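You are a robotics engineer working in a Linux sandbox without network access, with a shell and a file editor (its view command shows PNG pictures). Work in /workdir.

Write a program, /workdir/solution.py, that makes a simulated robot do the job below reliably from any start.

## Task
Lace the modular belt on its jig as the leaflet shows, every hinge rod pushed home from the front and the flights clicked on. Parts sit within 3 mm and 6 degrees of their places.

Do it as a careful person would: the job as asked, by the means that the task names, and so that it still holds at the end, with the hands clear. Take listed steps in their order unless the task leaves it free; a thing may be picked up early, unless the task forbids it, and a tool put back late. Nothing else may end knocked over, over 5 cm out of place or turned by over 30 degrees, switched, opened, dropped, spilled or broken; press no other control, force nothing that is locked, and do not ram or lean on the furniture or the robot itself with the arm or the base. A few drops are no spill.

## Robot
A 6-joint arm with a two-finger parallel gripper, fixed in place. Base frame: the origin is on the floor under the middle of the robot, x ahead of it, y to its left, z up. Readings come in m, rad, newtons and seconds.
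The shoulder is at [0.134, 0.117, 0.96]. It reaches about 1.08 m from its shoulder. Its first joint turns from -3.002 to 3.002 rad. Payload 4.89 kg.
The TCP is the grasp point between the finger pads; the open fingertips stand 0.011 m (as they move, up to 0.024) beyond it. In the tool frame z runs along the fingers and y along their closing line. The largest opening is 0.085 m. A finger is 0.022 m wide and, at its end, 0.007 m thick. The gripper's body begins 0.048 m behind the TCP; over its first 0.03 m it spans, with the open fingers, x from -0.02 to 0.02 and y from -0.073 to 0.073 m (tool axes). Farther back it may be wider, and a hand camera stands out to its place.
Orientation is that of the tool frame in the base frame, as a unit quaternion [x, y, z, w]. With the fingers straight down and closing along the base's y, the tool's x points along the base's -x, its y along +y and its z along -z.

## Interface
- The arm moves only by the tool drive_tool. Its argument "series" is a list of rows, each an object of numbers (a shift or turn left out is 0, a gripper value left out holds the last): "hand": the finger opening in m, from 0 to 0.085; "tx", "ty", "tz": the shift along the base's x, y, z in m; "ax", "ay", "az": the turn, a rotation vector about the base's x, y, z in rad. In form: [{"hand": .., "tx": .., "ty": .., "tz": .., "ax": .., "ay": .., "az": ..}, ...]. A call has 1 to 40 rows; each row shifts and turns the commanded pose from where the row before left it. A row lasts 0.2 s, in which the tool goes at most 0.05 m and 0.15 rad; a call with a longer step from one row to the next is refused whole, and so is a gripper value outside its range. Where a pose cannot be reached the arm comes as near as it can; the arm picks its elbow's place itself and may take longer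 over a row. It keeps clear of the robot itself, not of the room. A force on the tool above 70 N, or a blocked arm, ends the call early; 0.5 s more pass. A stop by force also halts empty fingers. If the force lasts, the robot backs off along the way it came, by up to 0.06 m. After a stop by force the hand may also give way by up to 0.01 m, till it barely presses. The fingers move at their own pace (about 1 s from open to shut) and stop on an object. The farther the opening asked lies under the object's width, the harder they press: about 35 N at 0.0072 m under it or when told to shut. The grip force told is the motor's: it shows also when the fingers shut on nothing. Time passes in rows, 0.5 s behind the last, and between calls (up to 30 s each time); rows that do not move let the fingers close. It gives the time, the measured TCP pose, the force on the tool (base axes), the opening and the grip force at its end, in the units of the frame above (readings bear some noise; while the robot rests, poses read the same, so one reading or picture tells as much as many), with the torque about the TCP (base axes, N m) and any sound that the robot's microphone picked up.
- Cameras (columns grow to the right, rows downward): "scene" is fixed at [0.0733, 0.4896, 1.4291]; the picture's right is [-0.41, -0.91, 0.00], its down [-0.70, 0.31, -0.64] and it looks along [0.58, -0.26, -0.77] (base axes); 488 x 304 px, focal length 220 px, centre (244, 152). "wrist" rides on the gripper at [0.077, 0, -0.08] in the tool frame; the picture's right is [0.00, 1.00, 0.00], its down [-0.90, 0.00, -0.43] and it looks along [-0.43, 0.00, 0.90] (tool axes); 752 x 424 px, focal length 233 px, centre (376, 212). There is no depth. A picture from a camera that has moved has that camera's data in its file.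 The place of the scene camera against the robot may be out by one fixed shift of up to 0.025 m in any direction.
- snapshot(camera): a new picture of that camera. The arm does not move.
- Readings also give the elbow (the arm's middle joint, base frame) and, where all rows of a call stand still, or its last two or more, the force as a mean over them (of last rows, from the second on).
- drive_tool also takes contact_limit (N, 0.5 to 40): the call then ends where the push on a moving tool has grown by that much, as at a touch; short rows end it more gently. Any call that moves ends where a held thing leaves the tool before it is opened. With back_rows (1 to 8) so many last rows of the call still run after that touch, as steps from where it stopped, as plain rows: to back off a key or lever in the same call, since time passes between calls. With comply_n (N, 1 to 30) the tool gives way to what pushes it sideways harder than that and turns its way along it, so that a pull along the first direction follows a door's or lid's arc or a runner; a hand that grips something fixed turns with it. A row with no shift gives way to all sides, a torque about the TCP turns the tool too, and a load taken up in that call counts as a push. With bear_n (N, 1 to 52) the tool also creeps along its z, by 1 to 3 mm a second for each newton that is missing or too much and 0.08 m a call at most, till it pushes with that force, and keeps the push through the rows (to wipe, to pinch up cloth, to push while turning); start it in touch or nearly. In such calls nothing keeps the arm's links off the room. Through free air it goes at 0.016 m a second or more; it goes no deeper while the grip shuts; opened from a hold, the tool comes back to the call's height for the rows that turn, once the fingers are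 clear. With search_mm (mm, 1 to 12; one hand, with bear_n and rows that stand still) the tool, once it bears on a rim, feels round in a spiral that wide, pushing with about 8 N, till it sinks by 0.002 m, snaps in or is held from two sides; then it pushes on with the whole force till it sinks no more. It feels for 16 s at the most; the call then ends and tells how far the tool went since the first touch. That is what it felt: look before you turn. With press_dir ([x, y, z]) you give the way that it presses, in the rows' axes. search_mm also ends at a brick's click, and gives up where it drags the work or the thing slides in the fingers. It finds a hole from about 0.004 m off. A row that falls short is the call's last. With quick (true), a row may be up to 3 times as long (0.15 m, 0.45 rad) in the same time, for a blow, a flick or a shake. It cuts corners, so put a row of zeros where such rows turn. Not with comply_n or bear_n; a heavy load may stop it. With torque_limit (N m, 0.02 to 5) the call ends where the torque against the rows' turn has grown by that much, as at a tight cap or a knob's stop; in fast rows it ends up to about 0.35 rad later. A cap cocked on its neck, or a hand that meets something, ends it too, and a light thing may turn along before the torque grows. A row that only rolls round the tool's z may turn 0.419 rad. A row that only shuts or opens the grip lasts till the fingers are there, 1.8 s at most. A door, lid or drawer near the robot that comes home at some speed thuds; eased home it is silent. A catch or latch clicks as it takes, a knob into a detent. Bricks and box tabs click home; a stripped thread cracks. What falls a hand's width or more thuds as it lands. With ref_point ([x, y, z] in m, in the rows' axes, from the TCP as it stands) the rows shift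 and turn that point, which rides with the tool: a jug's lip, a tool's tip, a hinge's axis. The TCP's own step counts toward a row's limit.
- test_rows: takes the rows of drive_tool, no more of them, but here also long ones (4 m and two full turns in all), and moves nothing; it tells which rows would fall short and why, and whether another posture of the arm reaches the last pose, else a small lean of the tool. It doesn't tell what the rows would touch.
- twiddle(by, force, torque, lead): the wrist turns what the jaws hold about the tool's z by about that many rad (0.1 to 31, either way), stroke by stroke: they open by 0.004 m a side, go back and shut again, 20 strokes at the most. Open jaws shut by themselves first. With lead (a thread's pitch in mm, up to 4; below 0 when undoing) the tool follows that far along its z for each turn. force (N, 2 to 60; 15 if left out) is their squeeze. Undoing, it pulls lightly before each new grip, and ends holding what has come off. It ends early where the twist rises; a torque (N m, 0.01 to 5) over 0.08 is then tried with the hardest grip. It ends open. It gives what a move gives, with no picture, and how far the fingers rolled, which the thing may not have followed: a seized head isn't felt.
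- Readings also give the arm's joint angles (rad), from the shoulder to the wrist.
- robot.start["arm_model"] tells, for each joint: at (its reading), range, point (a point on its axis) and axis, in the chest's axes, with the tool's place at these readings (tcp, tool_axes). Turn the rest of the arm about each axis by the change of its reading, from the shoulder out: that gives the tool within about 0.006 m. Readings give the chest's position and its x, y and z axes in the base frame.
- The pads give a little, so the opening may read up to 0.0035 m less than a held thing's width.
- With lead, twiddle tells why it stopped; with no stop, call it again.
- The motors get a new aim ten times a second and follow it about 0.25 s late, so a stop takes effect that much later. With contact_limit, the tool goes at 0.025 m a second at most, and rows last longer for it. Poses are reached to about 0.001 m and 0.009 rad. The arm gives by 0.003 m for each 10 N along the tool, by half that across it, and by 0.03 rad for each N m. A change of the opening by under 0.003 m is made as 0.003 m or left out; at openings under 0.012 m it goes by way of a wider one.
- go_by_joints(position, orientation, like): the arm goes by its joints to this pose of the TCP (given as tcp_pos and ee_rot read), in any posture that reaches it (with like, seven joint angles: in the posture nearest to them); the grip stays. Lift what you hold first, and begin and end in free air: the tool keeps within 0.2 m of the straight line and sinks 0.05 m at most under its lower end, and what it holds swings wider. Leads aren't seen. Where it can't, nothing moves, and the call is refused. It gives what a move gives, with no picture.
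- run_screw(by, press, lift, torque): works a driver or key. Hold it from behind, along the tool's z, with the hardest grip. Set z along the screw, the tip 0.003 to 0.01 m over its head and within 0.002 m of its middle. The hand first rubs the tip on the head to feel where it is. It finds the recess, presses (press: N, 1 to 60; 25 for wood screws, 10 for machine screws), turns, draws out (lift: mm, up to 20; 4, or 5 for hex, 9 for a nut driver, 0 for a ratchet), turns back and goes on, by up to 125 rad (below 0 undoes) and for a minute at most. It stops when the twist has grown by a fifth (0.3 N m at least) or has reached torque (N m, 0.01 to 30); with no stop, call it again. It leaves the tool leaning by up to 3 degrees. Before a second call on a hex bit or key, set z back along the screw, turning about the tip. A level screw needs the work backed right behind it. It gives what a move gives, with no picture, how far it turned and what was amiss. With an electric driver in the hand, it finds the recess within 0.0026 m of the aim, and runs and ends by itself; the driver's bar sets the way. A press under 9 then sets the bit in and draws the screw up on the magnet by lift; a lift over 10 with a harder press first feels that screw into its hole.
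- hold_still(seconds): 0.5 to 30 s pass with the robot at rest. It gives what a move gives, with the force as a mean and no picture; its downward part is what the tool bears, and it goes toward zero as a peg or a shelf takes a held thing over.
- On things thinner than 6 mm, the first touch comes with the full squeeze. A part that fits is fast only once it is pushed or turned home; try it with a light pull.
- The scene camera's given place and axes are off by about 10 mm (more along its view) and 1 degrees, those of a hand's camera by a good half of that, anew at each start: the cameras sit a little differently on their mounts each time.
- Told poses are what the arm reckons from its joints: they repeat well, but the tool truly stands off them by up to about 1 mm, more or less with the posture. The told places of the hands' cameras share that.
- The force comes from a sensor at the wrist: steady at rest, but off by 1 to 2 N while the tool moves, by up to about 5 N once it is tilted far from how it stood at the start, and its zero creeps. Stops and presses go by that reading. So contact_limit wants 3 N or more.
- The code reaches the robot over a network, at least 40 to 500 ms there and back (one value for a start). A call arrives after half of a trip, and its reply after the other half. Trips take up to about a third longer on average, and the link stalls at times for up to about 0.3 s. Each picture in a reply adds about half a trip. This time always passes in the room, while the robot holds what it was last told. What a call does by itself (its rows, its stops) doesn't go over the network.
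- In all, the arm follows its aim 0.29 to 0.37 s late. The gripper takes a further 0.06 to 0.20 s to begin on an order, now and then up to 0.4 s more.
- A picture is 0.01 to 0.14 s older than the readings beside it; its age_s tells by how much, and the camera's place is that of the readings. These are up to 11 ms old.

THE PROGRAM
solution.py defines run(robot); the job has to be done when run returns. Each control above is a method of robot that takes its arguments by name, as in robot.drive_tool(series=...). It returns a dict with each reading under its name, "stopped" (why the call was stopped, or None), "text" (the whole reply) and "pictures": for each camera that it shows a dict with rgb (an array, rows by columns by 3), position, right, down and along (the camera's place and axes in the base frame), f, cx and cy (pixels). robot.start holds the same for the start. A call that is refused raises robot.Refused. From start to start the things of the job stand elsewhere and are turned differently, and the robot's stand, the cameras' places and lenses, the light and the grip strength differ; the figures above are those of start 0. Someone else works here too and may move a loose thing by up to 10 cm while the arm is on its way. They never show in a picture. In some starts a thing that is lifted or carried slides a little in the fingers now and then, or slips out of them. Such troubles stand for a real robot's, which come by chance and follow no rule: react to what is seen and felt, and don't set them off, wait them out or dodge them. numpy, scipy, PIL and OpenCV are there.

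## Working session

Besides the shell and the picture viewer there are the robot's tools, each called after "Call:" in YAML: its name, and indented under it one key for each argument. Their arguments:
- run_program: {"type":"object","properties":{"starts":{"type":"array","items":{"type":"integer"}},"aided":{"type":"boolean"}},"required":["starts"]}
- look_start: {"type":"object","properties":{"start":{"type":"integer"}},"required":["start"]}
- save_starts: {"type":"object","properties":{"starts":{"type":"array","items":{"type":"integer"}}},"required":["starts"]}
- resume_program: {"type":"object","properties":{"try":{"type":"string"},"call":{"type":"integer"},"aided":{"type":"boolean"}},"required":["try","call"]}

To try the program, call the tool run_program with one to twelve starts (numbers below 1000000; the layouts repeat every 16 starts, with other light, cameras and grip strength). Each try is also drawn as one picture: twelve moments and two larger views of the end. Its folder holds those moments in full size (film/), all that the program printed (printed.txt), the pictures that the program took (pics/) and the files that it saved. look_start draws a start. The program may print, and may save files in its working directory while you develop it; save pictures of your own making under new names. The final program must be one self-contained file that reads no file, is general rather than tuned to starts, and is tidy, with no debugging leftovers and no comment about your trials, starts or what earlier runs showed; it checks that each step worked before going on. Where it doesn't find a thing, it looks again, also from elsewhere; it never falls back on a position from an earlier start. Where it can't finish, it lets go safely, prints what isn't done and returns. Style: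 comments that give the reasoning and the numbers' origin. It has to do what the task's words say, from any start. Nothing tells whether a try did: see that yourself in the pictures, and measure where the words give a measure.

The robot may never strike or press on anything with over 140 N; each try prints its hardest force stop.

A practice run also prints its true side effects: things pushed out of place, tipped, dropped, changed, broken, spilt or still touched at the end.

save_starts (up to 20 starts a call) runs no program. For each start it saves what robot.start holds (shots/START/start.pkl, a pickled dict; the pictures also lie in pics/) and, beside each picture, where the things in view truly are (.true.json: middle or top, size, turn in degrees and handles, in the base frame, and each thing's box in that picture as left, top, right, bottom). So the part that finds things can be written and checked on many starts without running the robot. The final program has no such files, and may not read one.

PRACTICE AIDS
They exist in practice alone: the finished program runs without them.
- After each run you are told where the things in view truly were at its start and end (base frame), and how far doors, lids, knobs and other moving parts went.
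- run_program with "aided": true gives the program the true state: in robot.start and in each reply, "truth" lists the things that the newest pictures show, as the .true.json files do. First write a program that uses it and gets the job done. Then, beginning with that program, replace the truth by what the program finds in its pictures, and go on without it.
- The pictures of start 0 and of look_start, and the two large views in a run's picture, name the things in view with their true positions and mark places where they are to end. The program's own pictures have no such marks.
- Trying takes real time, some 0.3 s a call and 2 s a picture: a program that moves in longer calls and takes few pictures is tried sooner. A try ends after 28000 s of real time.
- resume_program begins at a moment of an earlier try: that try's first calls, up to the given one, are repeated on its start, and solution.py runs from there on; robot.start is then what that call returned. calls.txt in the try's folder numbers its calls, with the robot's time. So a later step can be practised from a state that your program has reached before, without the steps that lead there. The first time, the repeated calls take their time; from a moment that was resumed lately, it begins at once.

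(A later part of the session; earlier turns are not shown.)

View /workdir/runs/011_start0/film.png

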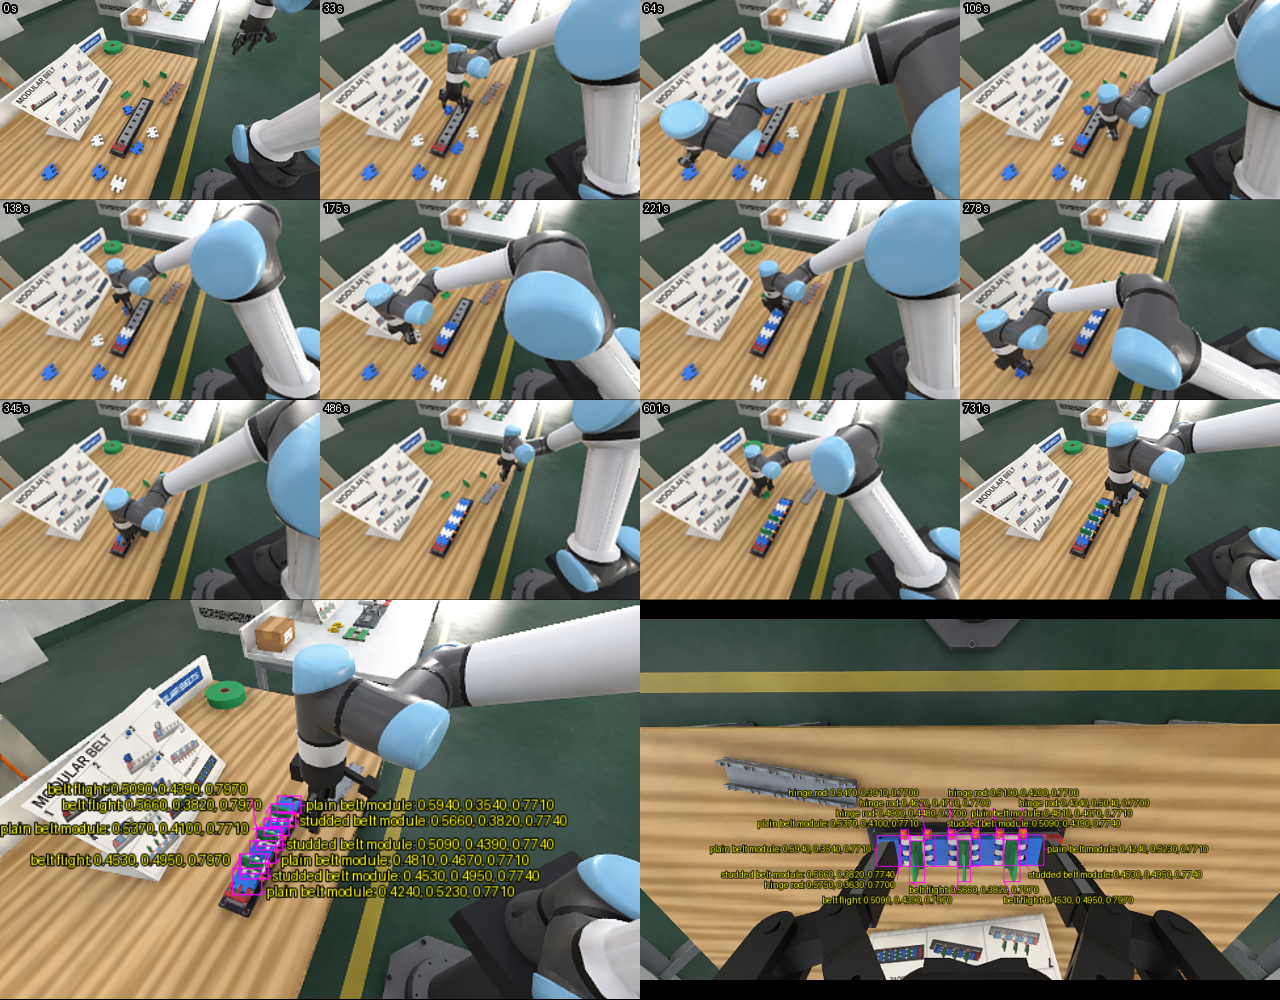

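```bash
cd /workdir && cut -c1-200 runs/011_start0/printed.txt | head -330
```

```text
[0] > survey
[1]   drive19  t=4.6 p=[ 323.9  365.3 1059.7] F=[ 1.1 -0.2 -0.1] w=85.2/0.1  
[2]   snap
[2]   > locate_leaflet 14
[3]     drive11  t=8.3 p=[  0.6 -90.  220.5] F=[ 0.2  0.5 -0.2] w=85.2/0.1  
[4]     snap
[4]     leaflet [ 20.8 253.6 -24. ] -35.13662101477125
[4]   > calibrate
[5]     drive13  t=12.2 p=[ -0.1   0.1 129.9] F=[-0.1  0.2  0.2] w=85.2/0.1  
[6]     snap
[7]     drive10  t=15.5 p=[ 0.1 -9.9 80.1] F=[0.2 0.6 0.5] w=85.2/0.1  
[8]     snap
[9]     drive15  t=19.8 p=[-40.1  -0.7  79.9] F=[ 0.5  0.5 -0.3] w=85.2/0.1  
[10]     snap
[11]     drive6  t=22.3 p=[-20.2   0.1  80.4] F=[-1.   0.7 -0.3] w=85.2/0.1  
[12]     snap
[13]     drive14  t=26.5 p=[ 0.6 20.1 80.2] F=[-0.6  0.4 -0.9] w=85.2/0.1  
[14]     snap
[15]     drive24  t=32.6 p=[20.2 -0.  80. ] F=[ 0.   0.6 -0.6] w=85.2/0.0  
[16]     snap
[17]     drive6  t=35.1 p=[40.5  0.2 80.1] F=[-0.1  0.4  0.1] w=85.2/0.1  
[18]     snap
[18]     jig [510.1  437.75 765.86] -44.95021946305246 mount [-4.12 -0.53 -3.37] [ 0.25 -0.24  0.14]
[18]   > locate_leaflet
[19]     drive23  t=41.2 p=[  0.6 -90.2 220.2] F=[ 0.6  0.9 -0.3] w=85.2/0.1  
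[20]     snap
[20]     leaflet [ 21.4 250.7 -24. ] -35.58015373790275
[20] > take_stock
[21]   drive12  t=45.0 p=[ -0.8 -50.  149.6] F=[-0.1  0.4 -0.2] w=85.2/0.1  
[22]   snap
[23]   drive13  t=49.6 p=[259.7 -59.8 139.9] F=[-0.3  0.6  0. ] w=85.2/0.1  
[24]   snap
[25]   drive11  t=54.2 p=[240.2 119.3 150.2] F=[ 0.   0.1 -0. ] w=85.2/0.1  
[26]   snap
[27]   drive9  t=57.6 p=[  0.3 110.3 149.8] F=[ 0.8  0.6 -0.1] w=85.2/0.1  
[28]   snap
[29]   drive11  t=61.4 p=[-280.6  -29.8  149.8] F=[-0.4  0.5  0.1] w=85.2/0.0  
[30]   snap
[31]   drive7  t=64.4 p=[-259.8  119.9  150.6] F=[-0.  -0.  -0.5] w=85.2/0.0  
[32]   snap
[32]   plain module q=0.87 at [ 62.2  72.1 -17.1] yaw -263.0 tilt 1
[32]   plain module q=0.87 at [-119.6  -75.2  -17. ] yaw 26.5 tilt 0
[32]   plain module q=0.83 at [-346.5  227.9  -16.9] yaw -68.0 tilt 0
[32]   plain module q=0.82 at [-271.5   31.2  -16.9] yaw -60.7 tilt 0
[32]   studded module q=0.94 at [ -23.2 -109.9  -13.6] yaw -97.2 tilt 0
[32]   studded module q=0.93 at [-156.1  123.5  -14. ] yaw -88.8 tilt 1
[32]   studded module q=0.90 at [-280.8  -67.1  -14.1] yaw -43.1 tilt 0
[32]   flight q=0.90 at [153.  136.9 -16.9] yaw -153.0 tilt 104
[32]   flight q=0.87 at [402.3 -14.6  -5.7] yaw -241.3 tilt 1
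[32]   flight q=0.87 at [284.2  61.7  -5.3] yaw -250.2 tilt 1
[32]   rod q=0.82 at [ 192.  -105.    -5.6] yaw -56.2 tilt 0
[32]   rod q=0.81 at [ 225.4 -111.4   -5.6] yaw -56.1 tilt 0
[32]   rod q=0.79 at [ 325.9 -130.7   -5.6] yaw -56.2 tilt 0
[32]   rod q=0.79 at [ 258.8 -118.2   -5.5] yaw -56.2 tilt 0
[32]   rod q=0.78 at [ 292.3 -124.6   -5.6] yaw -56.1 tilt 0
[32]   rod q=0.76 at [ 359.2 -137.7   -5.6] yaw -56.0 tilt 0
[32] > fit_part 0
[32]   > pick plain module q=0.87 at [-119.6  -75.2  -17. ] yaw 26.5 tilt 0
[33]     drive15  t=68.8 p=[-119.5  -74.7   41.1] F=[-0.1  0.6  0. ] w=85.2/0.1  
[34]     drive3  t=70.7 p=[-119.5  -74.7   41.2] F=[0.1 0.6 0.2] w=72.5/0.0  
[34]     > inspect plain module q=0.87 at [-119.6  -75.2  -17. ] yaw 26.5 tilt 0
[35]       snap
[35]       plain module q=0.89 at [-120.2  -75.7  -16.2] yaw 26.7 tilt 0 err [ 0.55 -0.94  2.63] yaw -0.3 tilt 0
[36]     drive11 {'contact_limit': 5} t=74.2 p=[-120.1  -75.5   -1.7] F=[-0.3  0.3  0.5] w=72.5/0.0  
[37]     drive3  t=76.3 p=[-120.1  -75.5   -1.6] F=[-0.3  0.7  0.1] w=55.9/34.5  
[38]     drive5  t=78.2 p=[-120.6  -76.2   41.4] F=[ 0.2  0.5 -0.6] w=55.9/34.8  
[38]   > lay_module 0
[39]     drive16  t=82.4 p=[-119.9    1.2   53.3] F=[-0.1  0.1 -0.6] w=55.9/34.1  
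[40]     snap
[40]     held: steady 241/0.78 [ 0.23 -0.19  0.16 -0.04  0.02 -0.02] slid 259/0.87 [-0.08 -0.19  0.68 -0.17  2.86 -0.32] err [0.58 0.57 3.37] yaw 0.1 tilt 0
[41]     drive3  t=84.3 p=[-119.5   -0.    38.9] F=[-0.2  0.6 -0.5] w=55.9/34.3  
[42]     drive22 {'contact_limit': 6} t=89.1 p=[-120.2   -0.    22.8] F=[-2.8  0.1  0.9] w=55.9/34.7 stopped in row 20 {'stopped in row 20': "the force on the tool changed by as much as was asked; the
[42]     > let_go 0.068
[43]       drive3  t=91.0 p=[-119.4   -0.    22.7] F=[-0.1  0.4 -0.2] w=68.4/0.0  
[44]       drive5  t=92.9 p=[-119.2   -0.3   65.5] F=[-0.4  0.4 -0.5] w=68.4/0.1  
[45]   snap
[45] > fit_part 1
[45]   > pick studded module q=0.94 at [ -23.2 -109.9  -13.6] yaw -97.2 tilt 0
[46]     drive26  t=99.4 p=[ -22.5 -108.9   41. ] F=[-0.6  0.9  0.1] w=68.4/0.0  
[47]     drive3  t=100.9 p=[ -22.5 -108.9   41. ] F=[-0.5  0.8  0.2] w=72.5/0.1  
[47]     > inspect studded module q=0.94 at [ -23.2 -109.9  -13.6] yaw -97.2 tilt 0
[48]       snap
[48]       studded module q=0.95 at [ -23.3 -110.   -13.9] yaw -97.0 tilt 1 err [ 0.91 -0.59  1.95] yaw 0.0 tilt 0
[49]     drive3  t=102.8 p=[ -23.5 -109.1   41.9] F=[-0.5  0.6  0.1] w=72.5/0.1  
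[50]     drive11 {'contact_limit': 5} t=105.9 p=[ -22.8 -110.5   -2.3] F=[-0.3  0.7 -0.3] w=72.5/0.1  
[51]     drive3  t=107.8 p=[ -22.8 -110.4   -2.2] F=[-0.2  0.4  0.2] w=55.9/34.6  
[52]     drive5  t=109.7 p=[ -23.2 -109.9   41.2] F=[-0.2  0.9 -0.7] w=55.9/34.7  
[52]   > lay_module 1
[53]     drive12  t=113.0 p=[-79.3  -1.1  53.1] F=[-0.4  0.1 -0.1] w=55.9/34.3  
[54]     snap
[54]     held: steady 220/0.68 [ 0.26  0.02  0.17  0.04 -0.12 -0.09] slid 233/0.71 [-0.2   0.04  0.69  0.01 -1.24 -0.08] err [ 0.83 -0.47  2.1 ] yaw 0.1 tilt 1
[55]     drive3  t=115.0 p=[-78.8   0.2  39. ] F=[-0.1  0.7 -0.3] w=55.9/34.2  
[56]     drive3  t=116.4 p=[-79.9   0.1  37.8] F=[ 0.1  0.6 -0.4] w=55.9/34.0  
[57]     drive3  t=117.9 p=[-79.8  -0.   38.9] F=[ 0.2  0.9 -0.6] w=55.9/34.3  
[58]     drive22 {'contact_limit': 6} t=122.9 p=[-79.4   0.4  22.2] F=[-0.3  0.8  0.8] w=55.9/34.6 stopped in row 21 {'stopped in row 21': "the force on the tool changed by as much as was asked; the c
[58]     > let_go 0.068
[59]       drive3  t=124.8 p=[-79.3   0.5  22.2] F=[-0.4  0.7  0.3] w=68.4/0.1  
[60]       drive5  t=126.6 p=[-79.5   0.   64.7] F=[-0.4  0.5 -0.7] w=68.4/0.1  
[61]   snap
[61] > fit_part 2
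[61]   > pick plain module q=0.87 at [ 62.2  72.1 -17.1] yaw -263.0 tilt 1
[62]     drive10  t=129.9 p=[62.4 71.7 47.2] F=[ 0.1  0.2 -0.2] w=68.4/0.1  
[63]     drive3  t=131.4 p=[62.4 71.7 47.3] F=[ 0.   0.1 -0.2] w=72.5/0.1  
[63]     > inspect plain module q=0.87 at [ 62.2  72.1 -17.1] yaw -263.0 tilt 1
[64]       snap
[64]       plain module q=0.89 at [ 61.9  72.8 -16.5] yaw -262.9 tilt 1 err [ 1.31 -0.46  2.39] yaw 0.1 tilt 0
[65]     drive3  t=133.3 p=[61.5 73.2 47.4] F=[-0.  -0.3  0.1] w=72.5/0.0  
[66]     drive11 {'contact_limit': 5} t=136.4 p=[61.8 73.7  4.6] F=[-0.1  0.2  0.2] w=72.5/0.0  
[67]     drive3  t=138.5 p=[61.7 73.7  4.4] F=[0.1 0.5 0.1] w=55.9/33.5  
[68]     drive5  t=140.4 p=[61.3 72.5 46.7] F=[-0.   0.3 -1.2] w=55.9/33.9  
[69]     drive3  t=141.9 p=[62.4 72.5 46.5] F=[-0.1  0.4 -0.8] w=55.9/34.2  
[69]   > lay_module 2
[70]     drive27  t=148.2 p=[-39.5  -0.8  60.4] F=[ 0.4  0.8 -0.3] w=55.9/34.2  
[71]     snap
[71]     held: steady 221/0.75 [-0.82  0.11  0.08 -0.09 -0.02  0.07] slid 238/0.82 [-1.55  0.09  0.98 -0.49  0.57 -0.01] err [ 0.95 -0.25  2.22] yaw 0.3 tilt 1
[72]     drive3  t=150.1 p=[-40.    0.3  45. ] F=[ 0.4  0.6 -0.6] w=55.9/34.6  
[73]     drive3  t=151.6 p=[-40.7  -0.1  45. ] F=[ 0.2  0.8 -0.2] w=55.9/34.4  
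[74]     drive21 {'contact_limit': 6} t=156.4 p=[-40.7   0.2  28.8] F=[0.4 0.4 0.7] w=55.9/33.6 stopped in row 21 {'stopped in row 21': "the force on the tool changed by as much as was asked; the comm
[74]     > let_go 0.068
[75]       drive3  t=158.3 p=[-40.8   0.1  28.8] F=[ 0.2  0.2 -0.1] w=67.9/0.1  
[76]       drive5  t=160.2 p=[-40.7  -0.1  71.8] F=[ 0.3  0.3 -0.4] w=67.9/0.0  
[77]   snap
[77] > fit_part 3
[77]   > pick studded module q=0.93 at [-156.1  123.5  -14. ] yaw -88.8 tilt 1
[78]     drive24  t=166.2 p=[-156.2  124.1   41.4] F=[0.2 0.6 0.2] w=67.9/0.1  
[79]     drive3  t=167.9 p=[-156.2  124.1   41.4] F=[0.2 0.6 0.1] w=72.0/0.1  
[79]     > inspect studded module q=0.93 at [-156.1  123.5  -14. ] yaw -88.8 tilt 1
[80]       snap
[80]       studded module q=0.94 at [-156.6  123.8  -13.5] yaw -88.6 tilt 1 err [ 0.75 -1.    2.22] yaw 0.4 tilt 0
[81]     drive11 {'contact_limit': 5} t=171.5 p=[-156.   123.8   -1.7] F=[ 0.4  0.3 -0.3] w=72.0/0.1  
[82]     drive3  t=173.5 p=[-156.   123.8   -1.8] F=[ 0.4  0.1 -0.1] w=55.9/34.3  
[83]     drive5  t=175.4 p=[-156.7  123.6   41.3] F=[ 0.2  0.4 -0.7] w=55.9/34.9  
[84]     drive3  t=176.9 p=[-155.7  124.1   41.2] F=[ 0.2  0.2 -0.7] w=55.9/35.0  
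[84]   > lay_module 3
[85]     drive14  t=180.6 p=[-0.1  0.2 53.6] F=[ 0.1  0.4 -0.9] w=55.9/35.0  
[86]     snap
[86]     held: steady 201/0.62 [ 0.21 -0.31  0.18 -0.06 -0.14  0.06] slid 212/0.66 [-0.48 -0.21  1.1  -0.29 -0.7  -0.03] err [ 0.93 -0.6   2.55] yaw -0.1 tilt 1
[87]     drive3  t=182.7 p=[ 0.6 -0.1 38.3] F=[ 0.1  0.4 -0.4] w=55.9/34.1  
[88]     drive3  t=184.2 p=[ 0.6  0.3 39.2] F=[ 0.4  0.2 -0.2] w=55.9/34.4  
[89]     drive3  t=185.7 p=[ 0.5 -0.5 38.4] F=[ 0.1  0.4 -0.3] w=55.9/34.4  
[90]     drive21 {'contact_limit': 6} t=190.6 p=[ 0.5 -0.1 22.4] F=[0.  0.7 0.3] w=55.9/35.1 stopped in row 21 {'stopped in row 21': "the force on the tool changed by as much as was asked; the command
[90]     > let_go 0.068
[91]       drive3  t=192.5 p=[ 0.6 -0.  22.3] F=[ 0.3  0.3 -0. ] w=68.4/0.1  
[92]       drive5  t=194.4 p=[ 0.4 -0.7 64.8] F=[ 0.7  0.7 -0.2] w=68.4/0.1  
[93]   snap
[93] > fit_part 4
[93]   > pick plain module q=0.82 at [-271.5   31.2  -16.9] yaw -60.7 tilt 0
[94]     drive13  t=198.2 p=[-271.1   31.2   41.4] F=[0.2 0.9 0.1] w=68.4/0.0  
[95]     drive3  t=199.7 p=[-271.1   31.2   41.5] F=[0.5 0.8 0.3] w=72.5/0.1  
[95]     > inspect plain module q=0.82 at [-271.5   31.2  -16.9] yaw -60.7 tilt 0
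[96]       snap
[96]       plain module q=0.90 at [-271.2   30.7  -16.2] yaw -60.3 tilt 1 err [ 0.92 -0.93  2.52] yaw 0.7 tilt 0
[97]     drive3  t=201.7 p=[-270.9   31.2   41.5] F=[ 0.   1.  -0.1] w=72.5/0.1  
[98]     drive11 {'contact_limit': 5} t=204.8 p=[-271.3   30.8   -1.6] F=[-0.1  0.3  0.1] w=72.5/0.0  
[99]     drive3  t=206.8 p=[-271.2   30.9   -1.3] F=[0.3 0.3 0.1] w=55.9/34.2  
[100]     drive5  t=208.7 p=[-271.1   30.7   41.5] F=[ 0.2  0.8 -0.6] w=55.9/34.3  
[100]   > lay_module 4
[101]     drive14  t=212.4 p=[40.7 -0.2 53.8] F=[-0.1  0.2 -0.1] w=55.9/34.3  
[102]     snap
[102]     held: steady 266/0.84 [-0.25  0.1   0.19  0.08 -0.19  0.08] slid 282/0.88 [-0.52  0.13  0.5   0.27 -1.48  0.13] err [ 1.27 -1.69  2.64] yaw 0.6 tilt 2
[103]     drive3  t=214.3 p=[40.6 -0.2 38.8] F=[ 0.4  0.4 -0.5] w=55.9/33.9  
[104]     drive21 {'contact_limit': 6} t=219.1 p=[40.9  0.5 23.1] F=[0.3 0.6 1.1] w=55.9/34.3 stopped in row 20 {'stopped in row 20': "the force on the tool changed by as much as was asked; the comman
[104]     > let_go 0.068
[105]       drive3  t=220.8 p=[40.9  0.5 23.1] F=[0.1 0.5 0.4] w=68.4/0.0  
[106]       drive5  t=222.7 p=[40.9 -0.  66.2] F=[ 0.4  0.3 -0.3] w=68.4/0.1  
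[107]   snap
[107] > fit_part 5
[107]   > pick studded module q=0.90 at [-280.8  -67.1  -14.1] yaw -43.1 tilt 0
[108]     drive15  t=226.9 p=[-281.3  -66.8   41.1] F=[0.6 0.1 0.1] w=68.4/0.1  
[109]     drive3  t=228.4 p=[-281.3  -66.8   41.2] F=[0.6 0.4 0.2] w=72.5/0.0  
[109]     > inspect studded module q=0.90 at [-280.8  -67.1  -14.1] yaw -43.1 tilt 0
[110]       snap
[110]       studded module q=0.95 at [-280.8  -67.2  -13.6] yaw -43.0 tilt 1 err [ 0.94 -0.39  2.11] yaw 0.0 tilt 0
[111]     drive11 {'contact_limit': 5} t=231.9 p=[-280.5  -67.1   -1.7] F=[0.1 0.4 0.2] w=72.5/0.0  
[112]     drive3  t=234.0 p=[-280.5  -67.1   -1.6] F=[ 0.6  0.3 -0. ] w=55.9/34.0  
[113]     drive5  t=235.9 p=[-281.3  -67.7   40.4] F=[ 0.2  0.5 -1.2] w=55.9/34.7  
[113]   > lay_module 5
[114]     drive16  t=240.0 p=[81.  -0.3 54.6] F=[-0.1  0.8 -1. ] w=55.9/34.8  
[115]     snap
[115]     held: steady 205/0.64 [-0.38  0.16  0.14 -0.01 -0.07  0.07] slid 211/0.66 [-0.87  0.25  0.8  -0.22 -0.3  -0.03] err [ 0.45 -1.1   2.38] yaw -0.1 tilt 1
[116]     drive3  t=242.0 p=[80.5  0.8 38.8] F=[ 0.6  0.4 -0.5] w=55.9/34.2  
[117]     drive3  t=243.4 p=[80.9 -0.  38.6] F=[ 0.6  0.7 -0.6] w=55.9/34.2  
[118]     drive21 {'contact_limit': 6} t=248.3 p=[80.7 -0.3 22.4] F=[0.2 0.8 0.4] w=55.9/34.4 stopped in row 21 {'stopped in row 21': "the force on the tool changed by as much as was asked; the comman
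[118]     > let_go 0.068
[119]       drive3  t=250.2 p=[80.8 -0.4 22.4] F=[ 0.4  0.6 -0. ] w=68.4/0.0  
[120]       drive5  t=252.1 p=[81.  -0.2 65. ] F=[-0.1  0.5 -0.6] w=68.4/0.0  
[121]   snap
[121] > fit_part 6
[121]   > pick plain module q=0.83 at [-346.5  227.9  -16.9] yaw -68.0 tilt 0
[122]     drive19  t=257.6 p=[-343.7  226.8   43.8] F=[0.7 0.4 0.4] w=68.4/0.0  
[123]     drive3  t=259.1 p=[-343.7  226.8   43.9] F=[0.6 0.4 0.4] w=72.5/0.2  
[123]     > inspect plain module q=0.83 at [-346.5  227.9  -16.9] yaw -68.0 tilt 0
[124]       snap
[124]       plain module q=0.88 at [-345.7  227.7  -15.8] yaw -67.8 tilt 1 err [ 1.32 -1.81  2.84] yaw 0.2 tilt 0
[125]     drive11 {'contact_limit': 5} t=263.2 p=[-343.6  226.9    0.5] F=[ 0.8  0.5 -0. ] w=72.5/0.1  
[126]     drive3  t=265.3 p=[-343.6  226.9    0.6] F=[0.6 0.6 0.2] w=55.9/34.1  
[127]     drive5  t=267.2 p=[-342.8  226.3   43.6] F=[ 0.8  0.6 -0.4] w=55.9/34.3  
[127]   > put_down
[128]     drive9  t=269.9 p=[-317.3  180.4   46. ] F=[ 0.6  0.5 -0.8] w=55.9/33.9  
[129]     drive24 {'contact_limit': 4} t=275.6 p=[-317.5  180.9    0.8] F=[0.4 0.8 0.2] w=55.9/34.4 stopped in row 24 {'stopped in row 24': "the force on the tool changed by as much as was asked; the 
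[129]     > let_go 0.0679
[130]       drive3  t=277.5 p=[-317.5  180.9    0.8] F=[ 0.8  0.5 -0.1] w=68.4/0.0  
[131]       drive5  t=279.4 p=[-317.5  180.5   44.2] F=[ 0.5  0.6 -0.5] w=68.4/0.0  
[131]   > pick plain module q=1.00 at [-320.  180.  -17.] yaw -45.0 tilt 0
[132]     drive8  t=281.9 p=[-319.8  179.6   40.6] F=[ 0.4  0.4 -0.1] w=68.4/0.1  
[133]     drive3  t=283.4 p=[-319.9  179.6   40.7] F=[ 0.3  0.4 -0.1] w=72.5/0.1  
[133]     > inspect plain module q=1.00 at [-320.  180.  -17.] yaw -45.0 tilt 0
[134]       snap
[134]       plain module q=0.86 at [-320.6  180.6  -16.1] yaw -45.1 tilt 1 err [ 1.79 -0.93  2.61] yaw -0.1 tilt 0
[135]     drive3  t=285.4 p=[-321.4  180.8   41.8] F=[ 0.6  0.4 -0.2] w=72.5/0.1  
[136]     drive11 {'contact_limit': 5} t=288.4 p=[-320.3  180.6   -1. ] F=[-0.4  0.6  0. ] w=72.5/0.0  
[137]     drive3  t=290.5 p=[-320.3  180.6   -1.1] F=[-0.4  0.4  0. ] w=55.9/34.4  
[138]     drive5  t=292.4 p=[-320.3  180.2   41.2] F=[ 0.2  0.6 -0.7] w=55.9/34.0  
[138]   > lay_module 6
[139]     drive19  t=297.1 p=[120.1   1.1  54. ] F=[ 0.1  0.4 -0.5] w=55.9/34.7  
[140]     snap
[140]     held: steady 277/0.86 [ 0.1   0.28  0.12  0.02 -0.03 -0.31] slid 281/0.86 [-0.25  0.29  0.6   0.1  -0.04 -0.34] err [ 1.47 -1.37  2.8 ] yaw -0.2 tilt 0
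[141]     drive3  t=299.1 p=[119.5  -0.2  39.4] F=[ 0.7  0.6 -0.8] w=55.9/34.1  
[142]     drive3  t=300.5 p=[120.6  -0.   39.3] F=[ 0.2 -0.1 -0.7] w=55.9/34.3  
[143]     drive22 {'contact_limit': 6} t=305.4 p=[120.5   0.3  22.7] F=[0.2 0.6 0.7] w=55.9/34.3 stopped in row 21 {'stopped in row 21': "the force on the tool changed by as much as was asked; the com
[143]     > let_go 0.068
[144]       drive3  t=307.3 p=[120.5   0.3  22.8] F=[0.4 0.6 0.2] w=68.4/0.1  
[145]       drive5  t=309.1 p=[120.6  -0.3  65.3] F=[ 0.4  0.5 -0.7] w=68.4/0.0  
[146]   snap
[146] > fit_part 7
[146]   > pick rod q=0.82 at [ 192.  -105.    -5.6] yaw -56.2 tilt 0
[147]     drive18  t=314.0 p=[ 185.3 -137.7   54.6] F=[0.2 0.5 0.3] w=68.4/0.1  
[148]     drive3  t=316.1 p=[ 185.3 -137.7   54.6] F=[0.2 0.4 0.4] w=22.3/0.0  
[148]     > inspect rod q=0.82 at [ 192.  -105.    -5.6] yaw -56.2 tilt 0
[149]       snap
[149]       rod q=0.82 at [ 192.2 -104.8   -5.8] yaw -56.3 tilt 0 err [ 1.08 -1.14  1.21] yaw -0.3 tilt 0
[150]     drive11 {'contact_limit': 5} t=319.6 p=[ 184.8 -137.3   11.6] F=[ 0.   0.6 -0.5] w=22.3/0.1  
[151]     drive3  t=321.5 p=[ 184.8 -137.3   11.5] F=[ 0.1  0.6 -0.4] w=10.8/34.2  
[152]     drive5  t=323.4 p=[ 185.1 -138.5   55.5] F=[ 0.5  0.4 -0.9] w=10.8/35.1  
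[152]   > push_rod 7
[153]     drive14  t=327.1 p=[ -99.6 -100.1   51.6] F=[ 0.   0.6 -0.2] w=10.8/35.1  
[154]     snap
[154]     held: steady 106/0.78 [-0.19 -0.13 -0.04  0.   -0.07  0.14] slid 105/0.77 [-4.39 -0.    5.9  -0.   -3.03  0.09] err [ 0.94 -0.11  1.44] yaw -0.1 tilt 1
[155]     drive7 {'contact_limit': 5} t=329.8 p=[-99.9 -99.5  24.7] F=[ 0.6  0.8 -0.4] w=10.8/35.4  
[156]     drive3  t=331.3 p=[-100.   -99.4   23.6] F=[ 0.4  1.  -0.2] w=10.8/34.9  
[157]     drive3  t=332.8 p=[-100.4 -100.9   23.6] F=[ 0.3  0.6 -0.5] w=10.8/34.5  
[158]     drive3  t=334.2 p=[-100.1  -99.6   24.7] F=[ 0.4  1.  -0.7] w=10.8/35.2  
[159]     drive34 {'contact_limit': 35} t=341.9 p=[-99.7 -38.1  24.2] F=[  2.2 -19.    3. ] w=10.8/34.8  
[160]     drive3  t=343.4 p=[-99.8 -38.1  24.7] F=[ 0.4 -0.2 -0.6] w=10.8/34.9  
[160]     > let_go 0.022
[161]       drive3  t=345.3 p=[-99.9 -38.2  24.6] F=[ 0.5  0.1 -0.5] w=22.3/0.1  
[162]       drive5  t=347.2 p=[-99.7 -38.4  67.8] F=[ 0.4  0.7 -0.6] w=22.3/0.1  
[163]   snap
[163] > fit_part 8
[163]   > pick rod q=0.81 at [ 225.4 -111.4   -5.6] yaw -56.1 tilt 0
[164]     drive15  t=351.4 p=[ 218.3 -144.8   54.6] F=[ 0.2  0.6 -0.5] w=22.3/0.0  
[164]     > inspect rod q=0.81 at [ 225.4 -111.4   -5.6] yaw -56.1 tilt 0
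[165]       snap
[165]       rod q=0.83 at [ 225.1 -111.2   -5.7] yaw -56.2 tilt 0 err [0.91 0.02 1.25] yaw -0.2 tilt 0
[166]     drive11 {'contact_limit': 5} t=354.9 p=[ 218.3 -144.6   11.7] F=[ 0.2  0.8 -0.1] w=22.3/0.1  
[167]     drive3  t=356.8 p=[ 218.3 -144.6   11.7] F=[ 0.4  0.8 -0.1] w=10.8/34.9  
[168]     drive5  t=358.7 p=[ 218.2 -144.6   54.6] F=[ 0.6  0.8 -0.9] w=10.8/34.9  
[168]   > push_rod 8
[169]     drive14  t=362.4 p=[ -59.6 -100.3   51.8] F=[ 0.7  0.4 -0.3] w=10.8/35.0  
[170]     snap
[170]     held: steady 101/0.75 [ 0.19 -0.06  0.02 -0.    0.01  0.3 ] slid 107/0.79 [-0.91  0.01  1.48 -0.   -0.5   0.34] err [ 0.61 -0.41  1.5 ] yaw -0.7 tilt 1
[171]     drive7 {'contact_limit': 5} t=365.1 p=[ -59.9 -101.1   24.9] F=[ 0.6  0.6 -0.4] w=10.8/35.0  
[172]     drive3  t=366.6 p=[ -60.6 -100.3   24. ] F=[ 0.3  0.7 -0.6] w=10.8/34.6  
[173]     drive3  t=368.1 p=[-59.5 -99.9  24.1] F=[-0.1  0.3 -0.5] w=10.8/34.5  
[174]     drive3  t=369.6 p=[ -60.5 -100.5   25. ] F=[ 0.6  0.3 -0.7] w=10.8/35.0  
[175]     drive35 {'contact_limit': 35} t=377.5 p=[-60.2 -38.5  24.3] F=[  1.2 -21.7   4.5] w=10.8/34.5  
[176]     drive3  t=379.0 p=[-60.2 -38.7  24.7] F=[ 1.3 -2.5 -0.6] w=10.8/35.2  
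[176]     > let_go 0.022
[177]       drive3  t=380.7 p=[-61.  -38.1  24.6] F=[-0.8 -1.6  0. ] w=22.3/0.0  
[178]       drive5  t=382.6 p=[-60.  -38.   67.9] F=[-0.1  0.4 -0.7] w=22.3/0.1  
[179]   snap
[179] > fit_part 9
[179]   > pick rod q=0.79 at [ 258.8 -118.2   -5.5] yaw -56.2 tilt 0
[180]     drive15  t=386.8 p=[ 252.7 -151.1   54.7] F=[ 0.6  0.6 -0.3] w=22.3/0.0  
[180]     > inspect rod q=0.79 at [ 258.8 -118.2   -5.5] yaw -56.2 tilt 0
[181]       snap
[181]       rod q=0.87 at [ 258.6 -118.3   -5.7] yaw -56.2 tilt 0 err [ 0.56 -0.65  1.28] yaw -0.2 tilt 0
[182]     drive11 {'contact_limit': 5} t=390.3 p=[ 251.1 -151.4   11.6] F=[ 0.2  0.5 -0.2] w=22.3/0.0  
[183]     drive3  t=392.2 p=[ 251.1 -151.5   11.5] F=[ 0.4  0.3 -0.1] w=10.8/35.3  
[184]     drive5  t=394.1 p=[ 251.9 -151.8   54.6] F=[ 0.2  0.6 -0.5] w=10.8/35.2  
[185]     drive3  t=395.6 p=[ 252.  -151.7   54.6] F=[ 0.3  0.8 -0.6] w=10.8/35.3  
[185]   > push_rod 9
[186]     drive13  t=399.1 p=[ -19.5 -100.6   52.3] F=[ 0.3  1.  -0.5] w=10.8/34.8  
[187]     snap
[187]     held: steady 101/0.75 [-0.57 -0.36 -0.05  0.   -0.05  0.16] slid 109/0.81 [-6.73 -0.3   8.31  0.01 -3.95 -0.05] err [ 1.25 -0.5   1.35] yaw -0.5 tilt 0
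[188]     drive8 {'contact_limit': 5} t=402.0 p=[ -19.4 -100.7   23.8] F=[ 0.3  0.6 -0. ] w=10.8/34.8  
[189]     drive3  t=403.4 p=[ -20.9 -101.6   23.8] F=[ 0.4  0.6 -0.3] w=10.8/35.2  
[190]     drive3  t=404.9 p=[ -20.  -101.1   23.6] F=[-0.1  0.8 -0.3] w=10.8/35.0  
[191]     drive35 {'contact_limit': 35} t=412.8 p=[-19.9 -39.   23. ] F=[  0.6 -22.4   5.1] w=10.8/34.9  
[192]     drive3  t=414.3 p=[-19.8 -39.1  23.1] F=[-0.1 -7.6  2. ] w=10.8/35.2  
[192]     > let_go 0.022
[193]       drive3  t=416.6 p=[-19.7 -39.1  23.1] F=[ 0.1  0.1 -0.4] w=22.3/0.1  
[194]       drive5  t=418.5 p=[-19.6 -37.1  65.4] F=[ 0.5  0.6 -0.8] w=22.3/0.0  
[195]       drive3  t=420.0 p=[-19.7 -39.4  66.5] F=[ 0.3  0.6 -0.1] w=22.3/0.1  
[196]   snap
[196] > fit_part 10
[196]   > pick rod q=0.78 at [ 292.3 -124.6   -5.6] yaw -56.1 tilt 0
[197]     drive15  t=424.2 p=[ 286.  -158.8   54.2] F=[ 0.2  0.5 -0.3] w=22.3/0.0  
[197]     > inspect rod q=0.78 at [ 292.3 -124.6   -5.6] yaw -56.1 tilt 0
[198]       snap
[198]       rod q=0.88 at [ 291.9 -124.6   -5.7] yaw -56.1 tilt 0 err [ 0.68 -0.64  1.36] yaw -0.1 tilt 0
[199]     drive11 {'contact_limit': 5} t=427.7 p=[ 285.  -158.1   11.5] F=[0.3 0.7 0.4] w=22.3/0.0  
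[200]     drive3  t=429.6 p=[ 284.9 -158.2   11.6] F=[0.5 0.4 0.3] w=10.8/34.6  
[201]     drive5  t=431.5 p=[ 285.7 -157.5   54.6] F=[ 0.6  0.7 -0.7] w=10.8/34.8  
[201]   > push_rod 10
[202]     drive13  t=435.0 p=[  19.2 -100.6   52.3] F=[0.4 0.2 0.3] w=10.8/34.5  
[203]     snap
[203]     held: steady 110/0.81 [ 0.23 -0.19  0.05  0.    0.04  0.21] slid 107/0.80 [-2.28 -0.16  3.33  0.01 -0.91  0.12] err [ 1.08 -0.27  1.9 ] yaw -0.4 tilt 1
[204]     drive8 {'contact_limit': 5} t=437.9 p=[  20.1 -100.4   24.3] F=[ 0.4  0.6 -0. ] w=10.8/34.7  
[205]     drive34 {'contact_limit': 35} t=445.6 p=[ 20.2 -39.3  24.1] F=[  1.9 -19.    4.5] w=10.8/35.3  
[206]     drive3  t=447.1 p=[ 20.2 -39.6  24. ] F=[ 0.7 -1.1  0.2] w=10.8/35.1  
[206]     > let_go 0.022
[207]       drive3  t=448.8 p=[ 20.9 -39.2  24.1] F=[ 0.1  0.1 -0. ] w=22.3/0.1  
[208]       drive5  t=450.7 p=[ 21.1 -39.4  67.7] F=[ 0.   0.6 -0.3] w=22.3/0.0  
[209]   snap
[209] > fit_part 11
[209]   > pick rod q=0.79 at [ 325.9 -130.7   -5.6] yaw -56.2 tilt 0
[210]     drive15  t=454.9 p=[ 319.  -164.4   54.2] F=[0.1 0.6 0.3] w=22.3/0.2  
[210]     > inspect rod q=0.79 at [ 325.9 -130.7   -5.6] yaw -56.2 tilt 0
[211]       snap
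[211]       rod q=0.82 at [ 325.1 -131.2   -5.6] yaw -56.2 tilt 0 err [ 0.47 -0.81  1.5 ] yaw -0.2 tilt 0
[212]     drive11 {'contact_limit': 5} t=458.4 p=[ 318.3 -164.    11. ] F=[ 0.1  0.4 -0.4] w=22.3/0.1  
[213]     drive3  t=460.3 p=[ 319.2 -163.7   11. ] F=[-0.4  0.5 -0.4] w=10.8/34.7  
[214]     drive5  t=462.2 p=[ 318.4 -165.4   54.9] F=[ 0.5  0.2 -0.5] w=10.8/34.5  
[214]   > push_rod 11
[215]     drive13  t=465.7 p=[ 59.7 -98.7  51.9] F=[ 0.4  0.4 -0.3] w=10.8/34.9  
[216]     snap
[216]     held: steady 98/0.72 [-0.1  -0.2   0.01  0.    0.02 -0.33] slid 101/0.75 [-4.78 -0.04  6.33  0.   -2.44 -0.36] err [ 1.03 -0.69  2.29] yaw -0.6 tilt 0
[217]     drive8 {'contact_limit': 5} t=468.6 p=[ 59.9 -99.7  23.7] F=[ 0.2  0.4 -0. ] w=10.8/35.5  
[218]     drive35 {'contact_limit': 35} t=476.5 p=[ 59.7 -38.3  23.4] F=[  0.6 -23.    4.4] w=10.8/35.3  
```

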